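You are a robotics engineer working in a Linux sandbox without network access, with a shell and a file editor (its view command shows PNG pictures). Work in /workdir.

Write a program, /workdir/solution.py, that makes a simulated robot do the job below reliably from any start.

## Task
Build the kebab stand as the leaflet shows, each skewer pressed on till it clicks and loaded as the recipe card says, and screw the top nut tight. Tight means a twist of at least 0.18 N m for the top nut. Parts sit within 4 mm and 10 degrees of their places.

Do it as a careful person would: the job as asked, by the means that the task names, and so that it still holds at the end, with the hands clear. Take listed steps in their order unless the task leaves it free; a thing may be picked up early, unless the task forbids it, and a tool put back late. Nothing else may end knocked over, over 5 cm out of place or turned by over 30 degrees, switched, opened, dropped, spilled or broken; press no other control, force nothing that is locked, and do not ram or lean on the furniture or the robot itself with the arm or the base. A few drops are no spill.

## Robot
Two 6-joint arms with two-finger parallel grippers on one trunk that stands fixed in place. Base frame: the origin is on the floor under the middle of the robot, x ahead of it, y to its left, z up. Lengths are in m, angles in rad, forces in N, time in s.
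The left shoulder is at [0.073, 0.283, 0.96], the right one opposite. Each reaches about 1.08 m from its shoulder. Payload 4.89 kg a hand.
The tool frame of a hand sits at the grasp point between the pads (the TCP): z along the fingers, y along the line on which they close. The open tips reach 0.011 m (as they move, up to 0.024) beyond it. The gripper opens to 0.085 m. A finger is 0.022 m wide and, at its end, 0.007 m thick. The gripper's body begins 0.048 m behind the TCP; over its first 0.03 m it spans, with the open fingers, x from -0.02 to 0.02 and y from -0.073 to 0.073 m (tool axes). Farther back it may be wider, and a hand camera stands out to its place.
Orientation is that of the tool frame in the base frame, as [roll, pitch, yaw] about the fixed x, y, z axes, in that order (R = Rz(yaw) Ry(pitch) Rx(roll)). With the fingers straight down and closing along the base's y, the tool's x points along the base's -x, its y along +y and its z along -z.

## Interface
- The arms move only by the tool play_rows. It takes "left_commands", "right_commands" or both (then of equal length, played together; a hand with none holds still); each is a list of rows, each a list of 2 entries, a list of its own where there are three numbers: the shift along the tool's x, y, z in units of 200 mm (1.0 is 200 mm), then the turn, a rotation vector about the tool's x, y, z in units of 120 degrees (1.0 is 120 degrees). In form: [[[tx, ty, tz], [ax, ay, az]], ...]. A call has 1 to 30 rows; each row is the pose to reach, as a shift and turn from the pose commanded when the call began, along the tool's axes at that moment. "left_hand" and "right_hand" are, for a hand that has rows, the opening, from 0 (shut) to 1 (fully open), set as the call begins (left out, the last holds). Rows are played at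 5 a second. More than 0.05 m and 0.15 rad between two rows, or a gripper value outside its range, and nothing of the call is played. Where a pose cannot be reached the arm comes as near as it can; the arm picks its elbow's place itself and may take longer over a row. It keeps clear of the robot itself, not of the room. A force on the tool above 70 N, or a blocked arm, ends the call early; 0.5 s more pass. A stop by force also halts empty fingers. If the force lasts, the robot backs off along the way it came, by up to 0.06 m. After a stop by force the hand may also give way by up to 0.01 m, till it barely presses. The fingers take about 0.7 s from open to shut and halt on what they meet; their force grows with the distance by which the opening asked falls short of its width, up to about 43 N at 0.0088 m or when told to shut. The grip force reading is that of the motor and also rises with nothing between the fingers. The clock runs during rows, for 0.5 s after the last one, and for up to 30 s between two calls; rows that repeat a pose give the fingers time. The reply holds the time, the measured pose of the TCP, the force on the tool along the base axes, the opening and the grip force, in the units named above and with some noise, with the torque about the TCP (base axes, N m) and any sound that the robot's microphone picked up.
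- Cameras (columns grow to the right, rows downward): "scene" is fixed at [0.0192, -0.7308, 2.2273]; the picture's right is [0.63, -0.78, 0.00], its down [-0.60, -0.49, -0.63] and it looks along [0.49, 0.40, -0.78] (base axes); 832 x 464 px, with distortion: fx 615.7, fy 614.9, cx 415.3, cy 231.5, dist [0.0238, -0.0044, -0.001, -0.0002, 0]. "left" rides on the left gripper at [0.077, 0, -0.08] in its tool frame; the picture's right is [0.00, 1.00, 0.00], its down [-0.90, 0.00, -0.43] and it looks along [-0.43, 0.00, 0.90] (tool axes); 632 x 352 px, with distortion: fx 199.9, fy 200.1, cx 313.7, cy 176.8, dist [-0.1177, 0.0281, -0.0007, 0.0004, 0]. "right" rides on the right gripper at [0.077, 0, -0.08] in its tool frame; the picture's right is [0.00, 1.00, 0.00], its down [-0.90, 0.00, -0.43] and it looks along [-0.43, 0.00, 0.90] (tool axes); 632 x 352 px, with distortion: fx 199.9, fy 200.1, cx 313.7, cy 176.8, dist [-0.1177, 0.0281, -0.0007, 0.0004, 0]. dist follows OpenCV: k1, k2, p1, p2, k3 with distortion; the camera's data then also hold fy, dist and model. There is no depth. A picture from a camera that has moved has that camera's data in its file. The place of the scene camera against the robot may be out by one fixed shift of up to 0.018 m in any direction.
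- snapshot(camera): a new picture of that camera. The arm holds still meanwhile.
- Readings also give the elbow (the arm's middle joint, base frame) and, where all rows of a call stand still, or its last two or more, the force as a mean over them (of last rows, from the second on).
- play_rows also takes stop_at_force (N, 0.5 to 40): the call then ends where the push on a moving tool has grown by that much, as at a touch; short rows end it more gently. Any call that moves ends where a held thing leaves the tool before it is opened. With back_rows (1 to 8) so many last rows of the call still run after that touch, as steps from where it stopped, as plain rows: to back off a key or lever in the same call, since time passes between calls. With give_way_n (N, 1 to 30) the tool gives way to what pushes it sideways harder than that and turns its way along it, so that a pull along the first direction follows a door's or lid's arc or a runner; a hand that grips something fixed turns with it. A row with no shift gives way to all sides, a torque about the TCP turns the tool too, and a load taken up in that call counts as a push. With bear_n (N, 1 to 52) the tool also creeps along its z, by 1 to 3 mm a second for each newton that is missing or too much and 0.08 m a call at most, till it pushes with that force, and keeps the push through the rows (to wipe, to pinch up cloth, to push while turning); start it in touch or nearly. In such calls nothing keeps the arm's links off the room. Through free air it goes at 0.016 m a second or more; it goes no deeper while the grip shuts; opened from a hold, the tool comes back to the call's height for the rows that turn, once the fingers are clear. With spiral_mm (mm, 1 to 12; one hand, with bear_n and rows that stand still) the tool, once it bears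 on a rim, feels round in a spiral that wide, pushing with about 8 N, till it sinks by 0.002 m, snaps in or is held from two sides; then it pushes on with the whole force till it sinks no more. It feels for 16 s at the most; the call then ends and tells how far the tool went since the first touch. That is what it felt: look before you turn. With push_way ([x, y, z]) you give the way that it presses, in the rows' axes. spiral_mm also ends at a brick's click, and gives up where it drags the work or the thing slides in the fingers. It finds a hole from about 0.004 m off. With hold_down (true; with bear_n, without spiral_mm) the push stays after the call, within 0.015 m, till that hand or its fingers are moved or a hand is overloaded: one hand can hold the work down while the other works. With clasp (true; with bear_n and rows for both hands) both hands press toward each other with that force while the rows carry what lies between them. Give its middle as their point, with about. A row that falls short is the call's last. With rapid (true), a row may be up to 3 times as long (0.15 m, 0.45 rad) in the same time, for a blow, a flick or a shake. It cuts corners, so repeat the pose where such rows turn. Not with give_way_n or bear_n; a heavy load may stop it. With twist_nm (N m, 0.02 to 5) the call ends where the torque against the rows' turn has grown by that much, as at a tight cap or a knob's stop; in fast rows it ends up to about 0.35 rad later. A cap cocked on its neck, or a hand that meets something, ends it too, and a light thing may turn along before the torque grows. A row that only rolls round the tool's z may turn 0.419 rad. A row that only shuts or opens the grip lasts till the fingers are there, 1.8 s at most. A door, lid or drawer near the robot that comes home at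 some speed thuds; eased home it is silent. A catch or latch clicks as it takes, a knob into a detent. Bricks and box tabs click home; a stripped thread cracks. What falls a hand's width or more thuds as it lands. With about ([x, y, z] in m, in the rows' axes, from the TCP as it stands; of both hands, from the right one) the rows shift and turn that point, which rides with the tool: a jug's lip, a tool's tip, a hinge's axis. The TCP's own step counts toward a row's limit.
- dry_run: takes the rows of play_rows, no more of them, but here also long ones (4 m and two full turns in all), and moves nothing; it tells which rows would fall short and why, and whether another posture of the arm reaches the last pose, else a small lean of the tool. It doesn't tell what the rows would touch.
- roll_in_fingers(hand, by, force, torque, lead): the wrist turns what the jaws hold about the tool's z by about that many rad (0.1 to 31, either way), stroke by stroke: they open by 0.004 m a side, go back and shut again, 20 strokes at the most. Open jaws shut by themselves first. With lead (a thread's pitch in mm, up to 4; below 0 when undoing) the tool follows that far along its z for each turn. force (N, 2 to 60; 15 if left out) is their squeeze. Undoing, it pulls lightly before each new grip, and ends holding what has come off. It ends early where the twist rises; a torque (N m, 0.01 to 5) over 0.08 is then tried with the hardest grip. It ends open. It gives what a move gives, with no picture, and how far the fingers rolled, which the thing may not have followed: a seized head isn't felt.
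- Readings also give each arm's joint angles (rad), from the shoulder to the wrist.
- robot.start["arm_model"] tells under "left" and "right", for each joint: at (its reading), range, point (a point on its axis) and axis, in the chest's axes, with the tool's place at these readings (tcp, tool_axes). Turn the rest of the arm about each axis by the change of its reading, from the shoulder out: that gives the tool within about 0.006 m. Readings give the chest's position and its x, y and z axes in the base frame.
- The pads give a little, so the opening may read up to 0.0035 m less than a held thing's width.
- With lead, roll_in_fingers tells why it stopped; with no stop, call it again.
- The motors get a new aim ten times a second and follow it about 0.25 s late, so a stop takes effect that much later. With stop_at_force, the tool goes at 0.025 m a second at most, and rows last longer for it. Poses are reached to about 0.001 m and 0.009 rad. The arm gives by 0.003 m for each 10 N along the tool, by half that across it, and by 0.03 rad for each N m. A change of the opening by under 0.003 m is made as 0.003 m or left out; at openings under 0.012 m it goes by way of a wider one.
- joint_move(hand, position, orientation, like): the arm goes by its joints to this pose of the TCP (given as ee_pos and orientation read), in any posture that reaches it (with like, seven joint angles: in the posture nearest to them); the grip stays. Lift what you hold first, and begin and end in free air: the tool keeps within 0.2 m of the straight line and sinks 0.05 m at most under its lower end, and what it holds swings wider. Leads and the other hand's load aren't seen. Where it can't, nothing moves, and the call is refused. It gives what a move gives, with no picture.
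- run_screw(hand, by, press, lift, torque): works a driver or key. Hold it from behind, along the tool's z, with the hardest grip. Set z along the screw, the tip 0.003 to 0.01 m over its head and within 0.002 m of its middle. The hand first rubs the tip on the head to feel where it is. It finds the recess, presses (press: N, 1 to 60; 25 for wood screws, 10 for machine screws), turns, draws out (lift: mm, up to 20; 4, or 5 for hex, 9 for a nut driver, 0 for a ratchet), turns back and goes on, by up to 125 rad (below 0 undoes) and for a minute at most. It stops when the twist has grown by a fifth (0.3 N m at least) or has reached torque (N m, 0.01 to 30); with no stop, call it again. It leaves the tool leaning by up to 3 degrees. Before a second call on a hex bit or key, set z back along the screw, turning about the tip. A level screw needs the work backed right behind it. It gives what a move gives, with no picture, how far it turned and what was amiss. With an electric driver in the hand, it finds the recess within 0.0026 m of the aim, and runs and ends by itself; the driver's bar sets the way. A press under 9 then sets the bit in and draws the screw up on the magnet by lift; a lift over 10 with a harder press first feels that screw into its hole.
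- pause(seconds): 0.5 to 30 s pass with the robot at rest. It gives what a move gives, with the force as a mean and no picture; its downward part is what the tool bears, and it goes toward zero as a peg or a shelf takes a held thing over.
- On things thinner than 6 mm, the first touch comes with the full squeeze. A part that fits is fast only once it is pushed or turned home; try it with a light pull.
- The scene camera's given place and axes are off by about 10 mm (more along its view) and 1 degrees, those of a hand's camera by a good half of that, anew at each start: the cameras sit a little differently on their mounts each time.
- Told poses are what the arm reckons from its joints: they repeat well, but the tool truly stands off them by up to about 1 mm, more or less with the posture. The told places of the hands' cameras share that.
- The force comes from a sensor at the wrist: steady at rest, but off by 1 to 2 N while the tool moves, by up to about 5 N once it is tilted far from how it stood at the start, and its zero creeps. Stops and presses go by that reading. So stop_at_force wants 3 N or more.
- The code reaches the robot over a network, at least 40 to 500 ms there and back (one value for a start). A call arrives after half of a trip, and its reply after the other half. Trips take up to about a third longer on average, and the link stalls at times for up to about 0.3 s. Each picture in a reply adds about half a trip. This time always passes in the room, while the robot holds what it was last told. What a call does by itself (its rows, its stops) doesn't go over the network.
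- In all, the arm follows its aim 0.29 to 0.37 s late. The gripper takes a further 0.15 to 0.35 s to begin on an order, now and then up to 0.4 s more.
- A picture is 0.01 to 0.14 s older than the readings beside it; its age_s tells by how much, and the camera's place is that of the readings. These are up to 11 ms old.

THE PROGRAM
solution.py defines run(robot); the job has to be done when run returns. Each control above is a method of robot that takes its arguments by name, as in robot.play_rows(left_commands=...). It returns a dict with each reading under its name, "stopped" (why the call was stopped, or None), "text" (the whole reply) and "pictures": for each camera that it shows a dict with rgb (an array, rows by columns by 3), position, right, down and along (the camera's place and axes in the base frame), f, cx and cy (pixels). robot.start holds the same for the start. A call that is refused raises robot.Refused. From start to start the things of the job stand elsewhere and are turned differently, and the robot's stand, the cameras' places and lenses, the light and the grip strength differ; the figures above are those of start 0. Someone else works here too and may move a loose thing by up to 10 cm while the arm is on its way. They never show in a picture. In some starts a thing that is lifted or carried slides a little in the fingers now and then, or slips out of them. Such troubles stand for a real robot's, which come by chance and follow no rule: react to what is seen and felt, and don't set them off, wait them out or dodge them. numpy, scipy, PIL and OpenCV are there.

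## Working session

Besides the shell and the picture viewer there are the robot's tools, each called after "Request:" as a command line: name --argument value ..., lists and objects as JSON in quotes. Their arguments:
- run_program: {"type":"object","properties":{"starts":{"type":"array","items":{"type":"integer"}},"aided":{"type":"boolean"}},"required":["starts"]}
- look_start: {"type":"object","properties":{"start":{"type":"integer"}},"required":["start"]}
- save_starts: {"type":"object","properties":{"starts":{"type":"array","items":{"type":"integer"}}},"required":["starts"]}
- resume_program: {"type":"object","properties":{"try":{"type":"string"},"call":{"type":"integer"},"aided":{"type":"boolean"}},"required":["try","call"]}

Start 0 reads:
clock: 0.0
left_ee_pos: [0.6789, 0.3437, 1.0706]
left_orientation: [3.141, 0.002, -3.141]
left_wrist_force: [0.0, 0.0, 0.0]
left_ft_torque: [0.0, 0.0, 0.0]
left_gripper_width: 0.0853
left_gripper_force: 0.1
left_joint angles: [-0.094, 0.288, 0.0, 1.424, 1.714, 1.571, -0.094]
left_elbow: [0.1809, 0.4241, 1.368]
right_ee_pos: [0.5267, -0.1912, 1.0658]
right_orientation: [-3.142, 0.002, -3.141]
right_wrist_force: [0.0, 0.0, 0.0]
right_ft_torque: [0.0, 0.0, 0.0]
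right_gripper_width: 0.0853
right_gripper_force: 0.0
right_joint angles: [0.195, 0.042, 0.0, 1.726, 1.77, 1.571, 0.194]
right_elbow: [0.076, -0.4099, 1.3851]
chest position: [0.0001, 0.0001, 0.9599]
chest axes: [[1.0, 0.0, 0.0], [0.0, 1.0, 0.0], [0.0, 0.0, 1.0]]
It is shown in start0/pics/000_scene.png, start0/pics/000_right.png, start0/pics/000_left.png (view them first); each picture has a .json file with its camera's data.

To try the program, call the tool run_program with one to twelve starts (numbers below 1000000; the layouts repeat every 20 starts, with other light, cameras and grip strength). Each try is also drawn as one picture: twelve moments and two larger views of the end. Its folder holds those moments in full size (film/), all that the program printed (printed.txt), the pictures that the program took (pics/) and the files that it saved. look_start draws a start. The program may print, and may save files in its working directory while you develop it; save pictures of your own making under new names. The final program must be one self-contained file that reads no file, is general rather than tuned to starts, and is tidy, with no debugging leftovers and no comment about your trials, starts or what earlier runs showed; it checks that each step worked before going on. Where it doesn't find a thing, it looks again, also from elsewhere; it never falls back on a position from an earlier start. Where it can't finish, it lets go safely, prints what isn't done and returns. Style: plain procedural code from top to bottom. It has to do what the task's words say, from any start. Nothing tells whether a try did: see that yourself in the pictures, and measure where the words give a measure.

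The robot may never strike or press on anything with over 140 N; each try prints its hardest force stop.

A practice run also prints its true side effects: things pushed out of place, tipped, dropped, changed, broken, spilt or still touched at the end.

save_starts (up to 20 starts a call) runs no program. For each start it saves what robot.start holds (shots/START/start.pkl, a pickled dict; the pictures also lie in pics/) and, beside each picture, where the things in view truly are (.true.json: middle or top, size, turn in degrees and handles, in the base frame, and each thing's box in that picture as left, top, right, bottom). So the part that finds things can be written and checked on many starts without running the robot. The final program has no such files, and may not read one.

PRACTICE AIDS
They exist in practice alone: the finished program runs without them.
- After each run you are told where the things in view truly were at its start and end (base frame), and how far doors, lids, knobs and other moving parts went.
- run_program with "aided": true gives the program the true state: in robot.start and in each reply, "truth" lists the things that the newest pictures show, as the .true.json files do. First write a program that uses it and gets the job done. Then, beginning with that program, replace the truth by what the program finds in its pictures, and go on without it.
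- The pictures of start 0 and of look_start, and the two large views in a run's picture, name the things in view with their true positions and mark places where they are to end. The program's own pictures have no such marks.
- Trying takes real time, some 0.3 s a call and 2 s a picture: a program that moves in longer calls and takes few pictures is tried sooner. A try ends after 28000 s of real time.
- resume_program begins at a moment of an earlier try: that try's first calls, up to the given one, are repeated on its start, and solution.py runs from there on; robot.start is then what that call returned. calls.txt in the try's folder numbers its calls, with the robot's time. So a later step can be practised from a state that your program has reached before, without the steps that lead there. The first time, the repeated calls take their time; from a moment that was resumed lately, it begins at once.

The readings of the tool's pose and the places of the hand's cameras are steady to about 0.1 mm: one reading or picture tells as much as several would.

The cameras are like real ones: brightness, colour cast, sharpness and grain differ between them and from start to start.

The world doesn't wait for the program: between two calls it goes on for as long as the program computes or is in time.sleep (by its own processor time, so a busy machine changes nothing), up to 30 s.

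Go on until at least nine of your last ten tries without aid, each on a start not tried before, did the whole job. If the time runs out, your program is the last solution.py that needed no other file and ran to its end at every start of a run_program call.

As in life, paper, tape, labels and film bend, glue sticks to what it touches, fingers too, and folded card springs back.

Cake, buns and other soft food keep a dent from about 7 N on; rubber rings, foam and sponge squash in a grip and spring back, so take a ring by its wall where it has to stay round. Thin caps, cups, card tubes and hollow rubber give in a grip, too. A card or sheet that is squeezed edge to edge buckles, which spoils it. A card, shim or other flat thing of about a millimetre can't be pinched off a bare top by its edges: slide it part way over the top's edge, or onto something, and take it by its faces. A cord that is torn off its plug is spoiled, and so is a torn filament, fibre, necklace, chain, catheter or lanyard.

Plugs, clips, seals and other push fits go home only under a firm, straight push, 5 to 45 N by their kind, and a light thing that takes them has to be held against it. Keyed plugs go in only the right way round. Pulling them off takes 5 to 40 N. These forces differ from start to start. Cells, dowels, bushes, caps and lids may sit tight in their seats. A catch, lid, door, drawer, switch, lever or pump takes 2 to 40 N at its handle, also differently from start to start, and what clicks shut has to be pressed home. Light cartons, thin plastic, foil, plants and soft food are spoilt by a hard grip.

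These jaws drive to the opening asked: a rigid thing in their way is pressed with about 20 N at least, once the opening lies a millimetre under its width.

```bash
cd /workdir; ls -laR . | head -50; cat start0/pics/*.json
```

```text
.:
total 16
drwxr-xr-x  4 agent agent 4096 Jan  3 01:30 .
drwxr-xr-x 22 root  root  4096 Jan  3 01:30 ..
drwxr-xr-x  2 agent agent 4096 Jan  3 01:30 pics
drwxr-xr-x  3 agent agent 4096 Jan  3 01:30 start0

./pics:
total 8
drwxr-xr-x 2 agent agent 4096 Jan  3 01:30 .
drwxr-xr-x 4 agent agent 4096 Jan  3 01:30 ..

./start0:
total 12
drwxr-xr-x 3 agent agent 4096 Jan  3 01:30 .
drwxr-xr-x 4 agent agent 4096 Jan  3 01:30 ..
drwxr-xr-x 2 agent agent 4096 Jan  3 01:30 pics

./start0/pics:
total 1244
drwxr-xr-x 2 agent agent   4096 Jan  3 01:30 .
drwxr-xr-x 3 agent agent   4096 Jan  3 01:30 ..
-rw-r--r-- 1 agent agent    275 Jan  1  1970 000_left.json
-rw-r--r-- 1 agent agent 318817 Jan  1  1970 000_left.png
-rw-r--r-- 1 agent agent    273 Jan  1  1970 000_right.json
-rw-r--r-- 1 agent agent 313876 Jan  1  1970 000_right.png
-rw-r--r-- 1 agent agent    278 Jan  1  1970 000_scene.json
-rw-r--r-- 1 agent agent 615689 Jan  1  1970 000_scene.png
{"position": [0.6024, 0.3436, 1.1491], "right": [0.0001, 1.0, -0.0017], "down": [0.9015, 0.0006, 0.4327], "along": [0.4327, -0.0016, -0.9015], "f": 199.9, "cx": 313.7, "cy": 176.8, "fy": 200.1, "dist": [-0.1177, 0.0281, -0.0007, 0.0004, 0], "model": "radial", "age_s": 0.049}{"position": [0.4502, -0.19, 1.1469], "right": [-0.0005, 1.0, -0.0013], "down": [0.9018, 0.001, 0.4322], "along": [0.4322, -0.001, -0.9018], "f": 199.9, "cx": 313.7, "cy": 176.8, "fy": 200.1, "dist": [-0.1177, 0.0281, -0.0007, 0.0004, 0], "model": "radial", "age_s": 0.052}{"position": [0.0192, -0.7308, 2.2273], "right": [0.6262, -0.7797, 0.0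], "down": [-0.6047, -0.4857, -0.6312], "along": [0.4921, 0.3952, -0.7757], "f": 615.7, "cx": 415.3, "cy": 231.5, "fy": 614.9, "dist": [0.0238, -0.0044, -0.001, -0.0002, 0], "model": "radial", "age_s": 0.044}
```

View /workdir/start0/pics/000_scene.png

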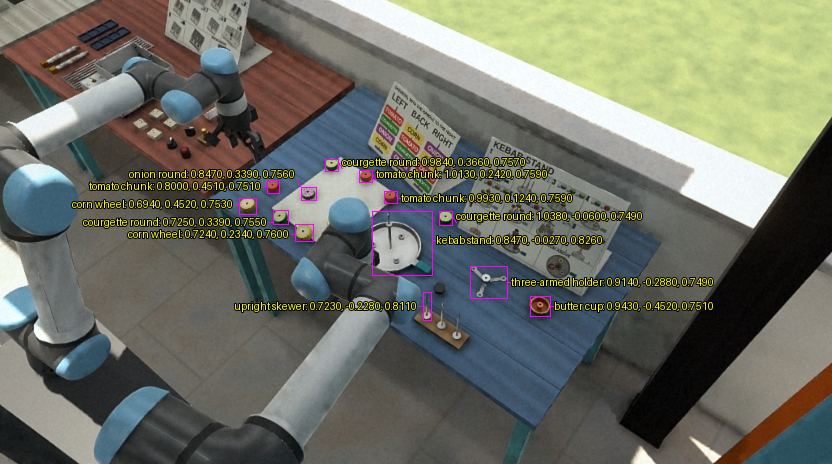

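View /workdir/start0/pics/000_right.png

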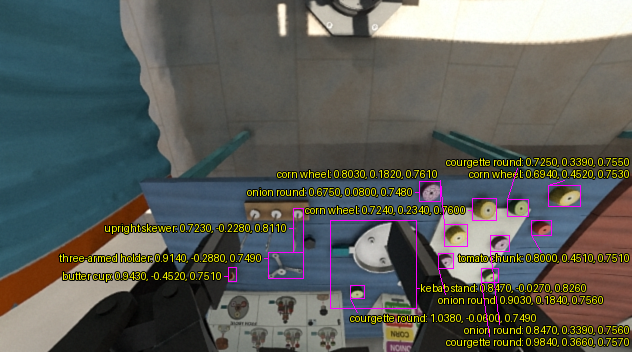

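View /workdir/start0/pics/000_left.png

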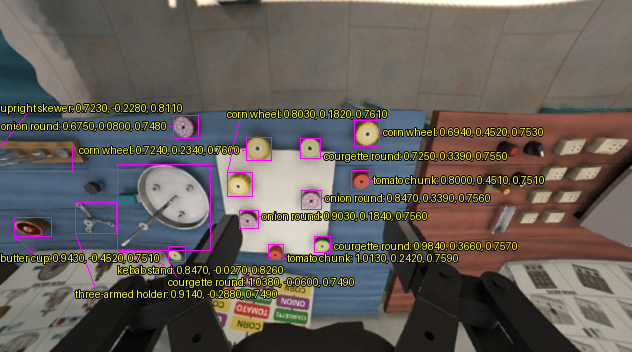

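Request:
save_starts --starts '[0,1,2,3,4,5,6,7,8,9,10,11,12,13,14,15,16,17,18,19]'

```text
shots/0: start.pkl, pics/000_scene.true.json, pics/000_right.true.json, pics/000_left.true.json
shots/1: start.pkl, pics/000_scene.true.json, pics/000_right.true.json, pics/000_left.true.json
shots/2: start.pkl, pics/000_scene.true.json, pics/000_right.true.json, pics/000_left.true.json
shots/3: start.pkl, pics/000_scene.true.json, pics/000_right.true.json, pics/000_left.true.json
shots/4: start.pkl, pics/000_scene.true.json, pics/000_right.true.json, pics/000_left.true.json
shots/5: start.pkl, pics/000_scene.true.json, pics/000_right.true.json, pics/000_left.true.json
shots/6: start.pkl, pics/000_scene.true.json, pics/000_right.true.json, pics/000_left.true.json
shots/7: start.pkl, pics/000_scene.true.json, pics/000_right.true.json, pics/000_left.true.json
shots/8: start.pkl, pics/000_scene.true.json, pics/000_right.true.json, pics/000_left.true.json
shots/9: start.pkl, pics/000_scene.true.json, pics/000_right.true.json, pics/000_left.true.json
shots/10: start.pkl, pics/000_scene.true.json, pics/000_right.true.json, pics/000_left.true.json
shots/11: start.pkl, pics/000_scene.true.json, pics/000_right.true.json, pics/000_left.true.json
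shots/12: start.pkl, pics/000_scene.true.json, pics/000_right.true.json, pics/000_left.true.json
shots/13: start.pkl, pics/000_scene.true.json, pics/000_right.true.json, pics/000_left.true.json
shots/14: start.pkl, pics/000_scene.true.json, pics/000_right.true.json, pics/000_left.true.json
shots/15: start.pkl, pics/000_scene.true.json, pics/000_right.true.json, pics/000_left.true.json
shots/16: start.pkl, pics/000_scene.true.json, pics/000_right.true.json, pics/000_left.true.json
shots/17: start.pkl, pics/000_scene.true.json, pics/000_right.true.json, pics/000_left.true.json
shots/18: start.pkl, pics/000_scene.true.json, pics/000_right.true.json, pics/000_left.true.json
shots/19: start.pkl, pics/000_scene.true.json, pics/000_right.true.json, pics/000_left.true.json
```

```bash
cd /workdir; ls -R shots/0; cat shots/0/pics/000_scene.true.json; python -c "
import pickle
d=pickle.load(open('shots/0/start.pkl','rb'))
for k,v in d.items():
    if k=='pictures':
        for c,p in v.items(): print(c,{a:(b if a!='rgb' else b.shape) for a,b in p.items()})
    else: print(k,':',v)
"; nproc; free -g; python -V; pip list 2>/dev/null
```

```text
shots/0:
pics
start.pkl

shots/0/pics:
000_left.json
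000_left.png
000_left.true.json
000_right.json
000_right.png
000_right.true.json
000_scene.json
000_scene.png
000_scene.true.json
{"time_s": 0.0, "things": [{"name": "kebab stand", "centre": [0.847, -0.027, 0.826], "size": [0.241, 0.182, 0.172], "yaw": -91.0, "tilt": 0, "foot_top_z": [0.74, 0.912], "box": [372, 211, 432, 275]}, {"name": "corn wheel", "centre": [0.694, 0.452, 0.753], "size": [0.048, 0.048, 0.026], "yaw": 173.0, "tilt": 0, "foot_top_z": [0.74, 0.766], "box": [239, 198, 256, 214]}, {"name": "onion round", "centre": [0.675, 0.08, 0.748], "size": [0.045, 0.045, 0.017], "yaw": -133.0, "tilt": 0, "foot_top_z": [0.74, 0.757]}, {"name": "courgette round", "centre": [0.725, 0.339, 0.755], "size": [0.041, 0.041, 0.019], "yaw": 138.0, "tilt": 18, "foot_top_z": [0.737, 0.773], "box": [273, 210, 288, 224]}, {"name": "tomato chunk", "centre": [0.993, 0.124, 0.759], "size": [0.04, 0.04, 0.022], "yaw": -79.0, "tilt": 0, "foot_top_z": [0.748, 0.77], "box": [384, 191, 397, 203]}, {"name": "courgette round", "centre": [1.038, -0.06, 0.749], "size": [0.041, 0.041, 0.019], "yaw": -23.0, "tilt": 0, "foot_top_z": [0.74, 0.759], "box": [439, 211, 452, 225]}, {"name": "tomato chunk", "centre": [0.8, 0.451, 0.751], "size": [0.04, 0.04, 0.022], "yaw": 34.0, "tilt": 0, "foot_top_z": [0.74, 0.762], "box": [267, 180, 279, 193]}, {"name": "corn wheel", "centre": [0.724, 0.234, 0.76], "size": [0.048, 0.048, 0.026], "yaw": 81.0, "tilt": 20, "foot_top_z": [0.739, 0.781], "box": [295, 224, 313, 241]}, {"name": "onion round", "centre": [0.903, 0.184, 0.756], "size": [0.045, 0.045, 0.017], "yaw": 77.0, "tilt": 0, "foot_top_z": [0.748, 0.765]}, {"name": "onion round", "centre": [0.847, 0.339, 0.756], "size": [0.045, 0.045, 0.017], "yaw": 48.0, "tilt": 0, "foot_top_z": [0.748, 0.765], "box": [301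, 187, 316, 200]}, {"name": "courgette round", "centre": [0.984, 0.366, 0.757], "size": [0.041, 0.041, 0.019], "yaw": 34.0, "tilt": 0, "foot_top_z": [0.748, 0.767], "box": [325, 159, 338, 171]}, {"name": "tomato chunk", "centre": [1.013, 0.242, 0.759], "size": [0.04, 0.04, 0.022], "yaw": 85.0, "tilt": 0, "foot_top_z": [0.748, 0.77], "box": [359, 170, 372, 182]}, {"name": "corn wheel", "centre": [0.803, 0.182, 0.761], "size": [0.048, 0.048, 0.026], "yaw": 148.0, "tilt": 0, "foot_top_z": [0.748, 0.774]}, {"name": "three-armed holder", "centre": [0.914, -0.288, 0.749], "size": [0.108, 0.096, 0.018], "yaw": 106.0, "tilt": 0, "foot_top_z": [0.74, 0.758], "box": [470, 266, 507, 298]}, {"name": "butter cup", "centre": [0.943, -0.452, 0.751], "size": [0.054, 0.054, 0.022], "yaw": 15.0, "tilt": 0, "foot_top_z": [0.74, 0.762], "box": [530, 296, 550, 316]}, {"name": "upright skewer", "centre": [0.723, -0.228, 0.811], "size": [0.022, 0.022, 0.132], "yaw": -90.0, "tilt": 0, "foot_top_z": [0.745, 0.877], "box": [423, 292, 431, 320]}]}stopped : None
text : clock: 0.0
left_ee_pos: [0.6789, 0.3437, 1.0706]
left_orientation: [3.141, 0.002, -3.141]
left_wrist_force: [0.0, 0.0, 0.0]
left_ft_torque: [0.0, 0.0, 0.0]
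left_gripper_width: 0.0853
left_gripper_force: 0.1
left_joint angles: [-0.094, 0.288, 0.0, 1.424, 1.714, 1.571, -0.094]
left_elbow: [0.1809, 0.4241, 1.368]
right_ee_pos: [0.5267, -0.1912, 1.0658]
right_orientation: [-3.142, 0.002, -3.141]
right_wrist_force: [0.0, 0.0, 0.0]
right_ft_torque: [0.0, 0.0, 0.0]
right_gripper_width: 0.0853
right_gripper_force: 0.0
right_joint angles: [0.195, 0.042, 0.0, 1.726, 1.77, 1.571, 0.194]
right_elbow: [0.076, -0.4099, 1.3851]
chest position: [0.0001, 0.0001, 0.9599]
chest axes: [[1.0, 0.0, 0.0], [0.0, 1.0, 0.0], [0.0, 0.0, 1.0]]
clock : 0.0
left_ee_pos : [0.6789, 0.3437, 1.0706]
left_orientation : [3.141, 0.002, -3.141]
left_wrist_force : [0.0, 0.0, 0.0]
left_ft_torque : [0.0, 0.0, 0.0]
left_gripper_width : 0.0853
left_gripper_force : 0.1
left_joint angles : [-0.094, 0.288, 0.0, 1.424, 1.714, 1.571, -0.094]
left_elbow : [0.1809, 0.4241, 1.368]
right_ee_pos : [0.5267, -0.1912, 1.0658]
right_orientation : [-3.142, 0.002, -3.141]
right_wrist_force : [0.0, 0.0, 0.0]
right_ft_torque : [0.0, 0.0, 0.0]
right_gripper_width : 0.0853
right_gripper_force : 0.0
right_joint angles : [0.195, 0.042, 0.0, 1.726, 1.77, 1.571, 0.194]
right_elbow : [0.076, -0.4099, 1.3851]
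chest position : [0.0001, 0.0001, 0.9599]
chest axes : [[1.0, 0.0, 0.0], [0.0, 1.0, 0.0], [0.0, 0.0, 1.0]]
scene {'position': array([ 0.0192, -0.7308,  2.2273]), 'right': array([ 0.6262, -0.7797,  0.    ]), 'down': array([-0.6047, -0.4857, -0.6312]), 'along': array([ 0.4921,  0.3952, -0.7757]), 'f': 615.7, 'cx': 415.3, 'cy': 231.5, 'fy': 614.9, 'dist': array([ 0.0238, -0.0044, -0.001 , -0.0002,  0.    ]), 'model': 'radial', 'age_s': 0.044, 'rgb': (464, 832, 3)}
right {'position': array([ 0.4502, -0.19  ,  1.1469]), 'right': array([-5.0e-04,  1.0e+00, -1.3e-03]), 'down': array([0.9018, 0.001 , 0.4322]), 'along': array([ 0.4322, -0.001 , -0.9018]), 'f': 199.9, 'cx': 313.7, 'cy': 176.8, 'fy': 200.1, 'dist': array([-0.1177,  0.0281, -0.0007,  0.0004,  0.    ]), 'model': 'radial', 'age_s': 0.052, 'rgb': (352, 632, 3)}
left {'position': array([0.6024, 0.3436, 1.1491]), 'right': array([ 1.0e-04,  1.0e+00, -1.7e-03]), 'down': array([9.015e-01, 6.000e-04, 4.327e-01]), 'along': array([ 0.4327, -0.0016, -0.9015]), 'f': 199.9, 'cx': 313.7, 'cy': 176.8, 'fy': 200.1, 'dist': array([-0.1177,  0.0281, -0.0007,  0.0004,  0.    ]), 'model': 'radial', 'age_s': 0.049, 'rgb': (352, 632, 3)}
arm_model : {'left': {'at': [-0.0939, 0.2878, 0.0, 1.42419, 1.71339, 1.5708, -0.0946], 'range': [[-2.96706, 2.96706], [-1.65806, 1.95477], [0.0, 0.0], [0.03491, 2.86234], [-1.15192, 4.76475], [-2.96706, 2.96706], [-3.05433, 3.05433]], 'point': [[0.06, 0.42, 0.0], [0.0729, 0.2826, 0.0], [0.0729, 0.2826, 0.0], [0.1808, 0.4243, 0.4075], [0.5671, 0.4607, 0.3524], [0.579, 0.3343, 0.3524], [0.6787, 0.3436, 0.2525]], 'axis': [[0.0, 0.0, -1.0], [-0.0937, 0.9956, 0.0], [0.0, 0.0, 0.0], [-0.0937, 0.9956, 0.0], [0.0937, -0.9956, 0.0], [0.9956, 0.0937, 0.0014], [-0.0014, -0.0001, 1.0]], 'slides': [False, False, False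, False, False, False, False], 'tcp': [0.6789, 0.3437, 0.1104], 'tool_axes': [[-1.0, 0.0007, -0.0014], [0.0007, 1.0, 0.0001], [0.0014, 0.0001, -1.0]]}, 'right': {'at': [0.1946, 0.04119, 0.0, 1.727, 1.76907, 1.57062, 0.19443], 'range': [[-2.96706, 2.96706], [-1.65806, 1.95477], [0.0, 0.0], [0.03491, 2.86234], [-1.15192, 4.76475], [-2.96706, 2.96706], [-3.05433, 3.05433]], 'point': [[0.06, -0.42, 0.0], [0.0333, -0.2846, 0.0], [0.0333, -0.2846, 0.0], [0.0758, -0.4097, 0.4246], [0.453, -0.3354, 0.3478], [0.4284, -0.2108, 0.3478], [0.5266, -0.1914, 0.2479]], 'axis': [[0.0, 0.0, 1.0], [-0.1934, 0.9811, 0.0], [0.0, 0.0, 0.0], [-0.1934, 0.9811, 0.0], [0.1934, -0.9811, 0.0], [-0.9811, -0.1934, -0.001], [0.0009, 0.0004, -1.0]], 'slides': [False, False, False, False, False, False, False], 'tcp': [0.5267, -0.1914, 0.1058], 'tool_axes': [[-1.0, -0.0001, -0.0009], [-0.0001, 1.0, 0.0004], [0.0009, 0.0004, -1.0]]}}
2
               total        used        free      shared  buff/cache   available
Mem:               3           0           3           0           0           3
Swap:              0           0           0
Python 3.13.15
```

Request:
look_start --start 1

```text
clock: 0.0
left_ee_pos: [0.6234, 0.2235, 1.0733]
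left_orientation: [3.142, -0.002, 3.14]
left_wrist_force: [0.0, 0.0, 0.0]
left_ft_torque: [0.0, 0.0, 0.0]
left_gripper_width: 0.0853
left_gripper_force: 0.1
left_joint angles: [0.108, 0.223, 0.0, 1.499, 1.721, 1.571, 0.108]
left_elbow: [0.153, 0.4031, 1.3739]
right_ee_pos: [0.5323, -0.1751, 1.0015]
right_orientation: [3.141, -0.002, 3.14]
right_wrist_force: [0.0, 0.0, 0.0]
right_ft_torque: [0.0, 0.0, 0.0]
right_gripper_width: 0.0853
right_gripper_force: 0.1
right_joint angles: [0.223, 0.115, 0.0, 1.817, 1.93, 1.571, 0.225]
right_elbow: [0.1061, -0.402, 1.382]
chest position: [0.0001, 0.0, 0.9598]
chest axes: [[1.0, -0.0004, 0.0], [0.0004, 1.0, 0.0], [0.0, 0.0, 1.0]]
pictures: runs/002_start1/pics/000_scene.png, runs/002_start1/pics/000_right.png, runs/002_start1/pics/000_left.png
```

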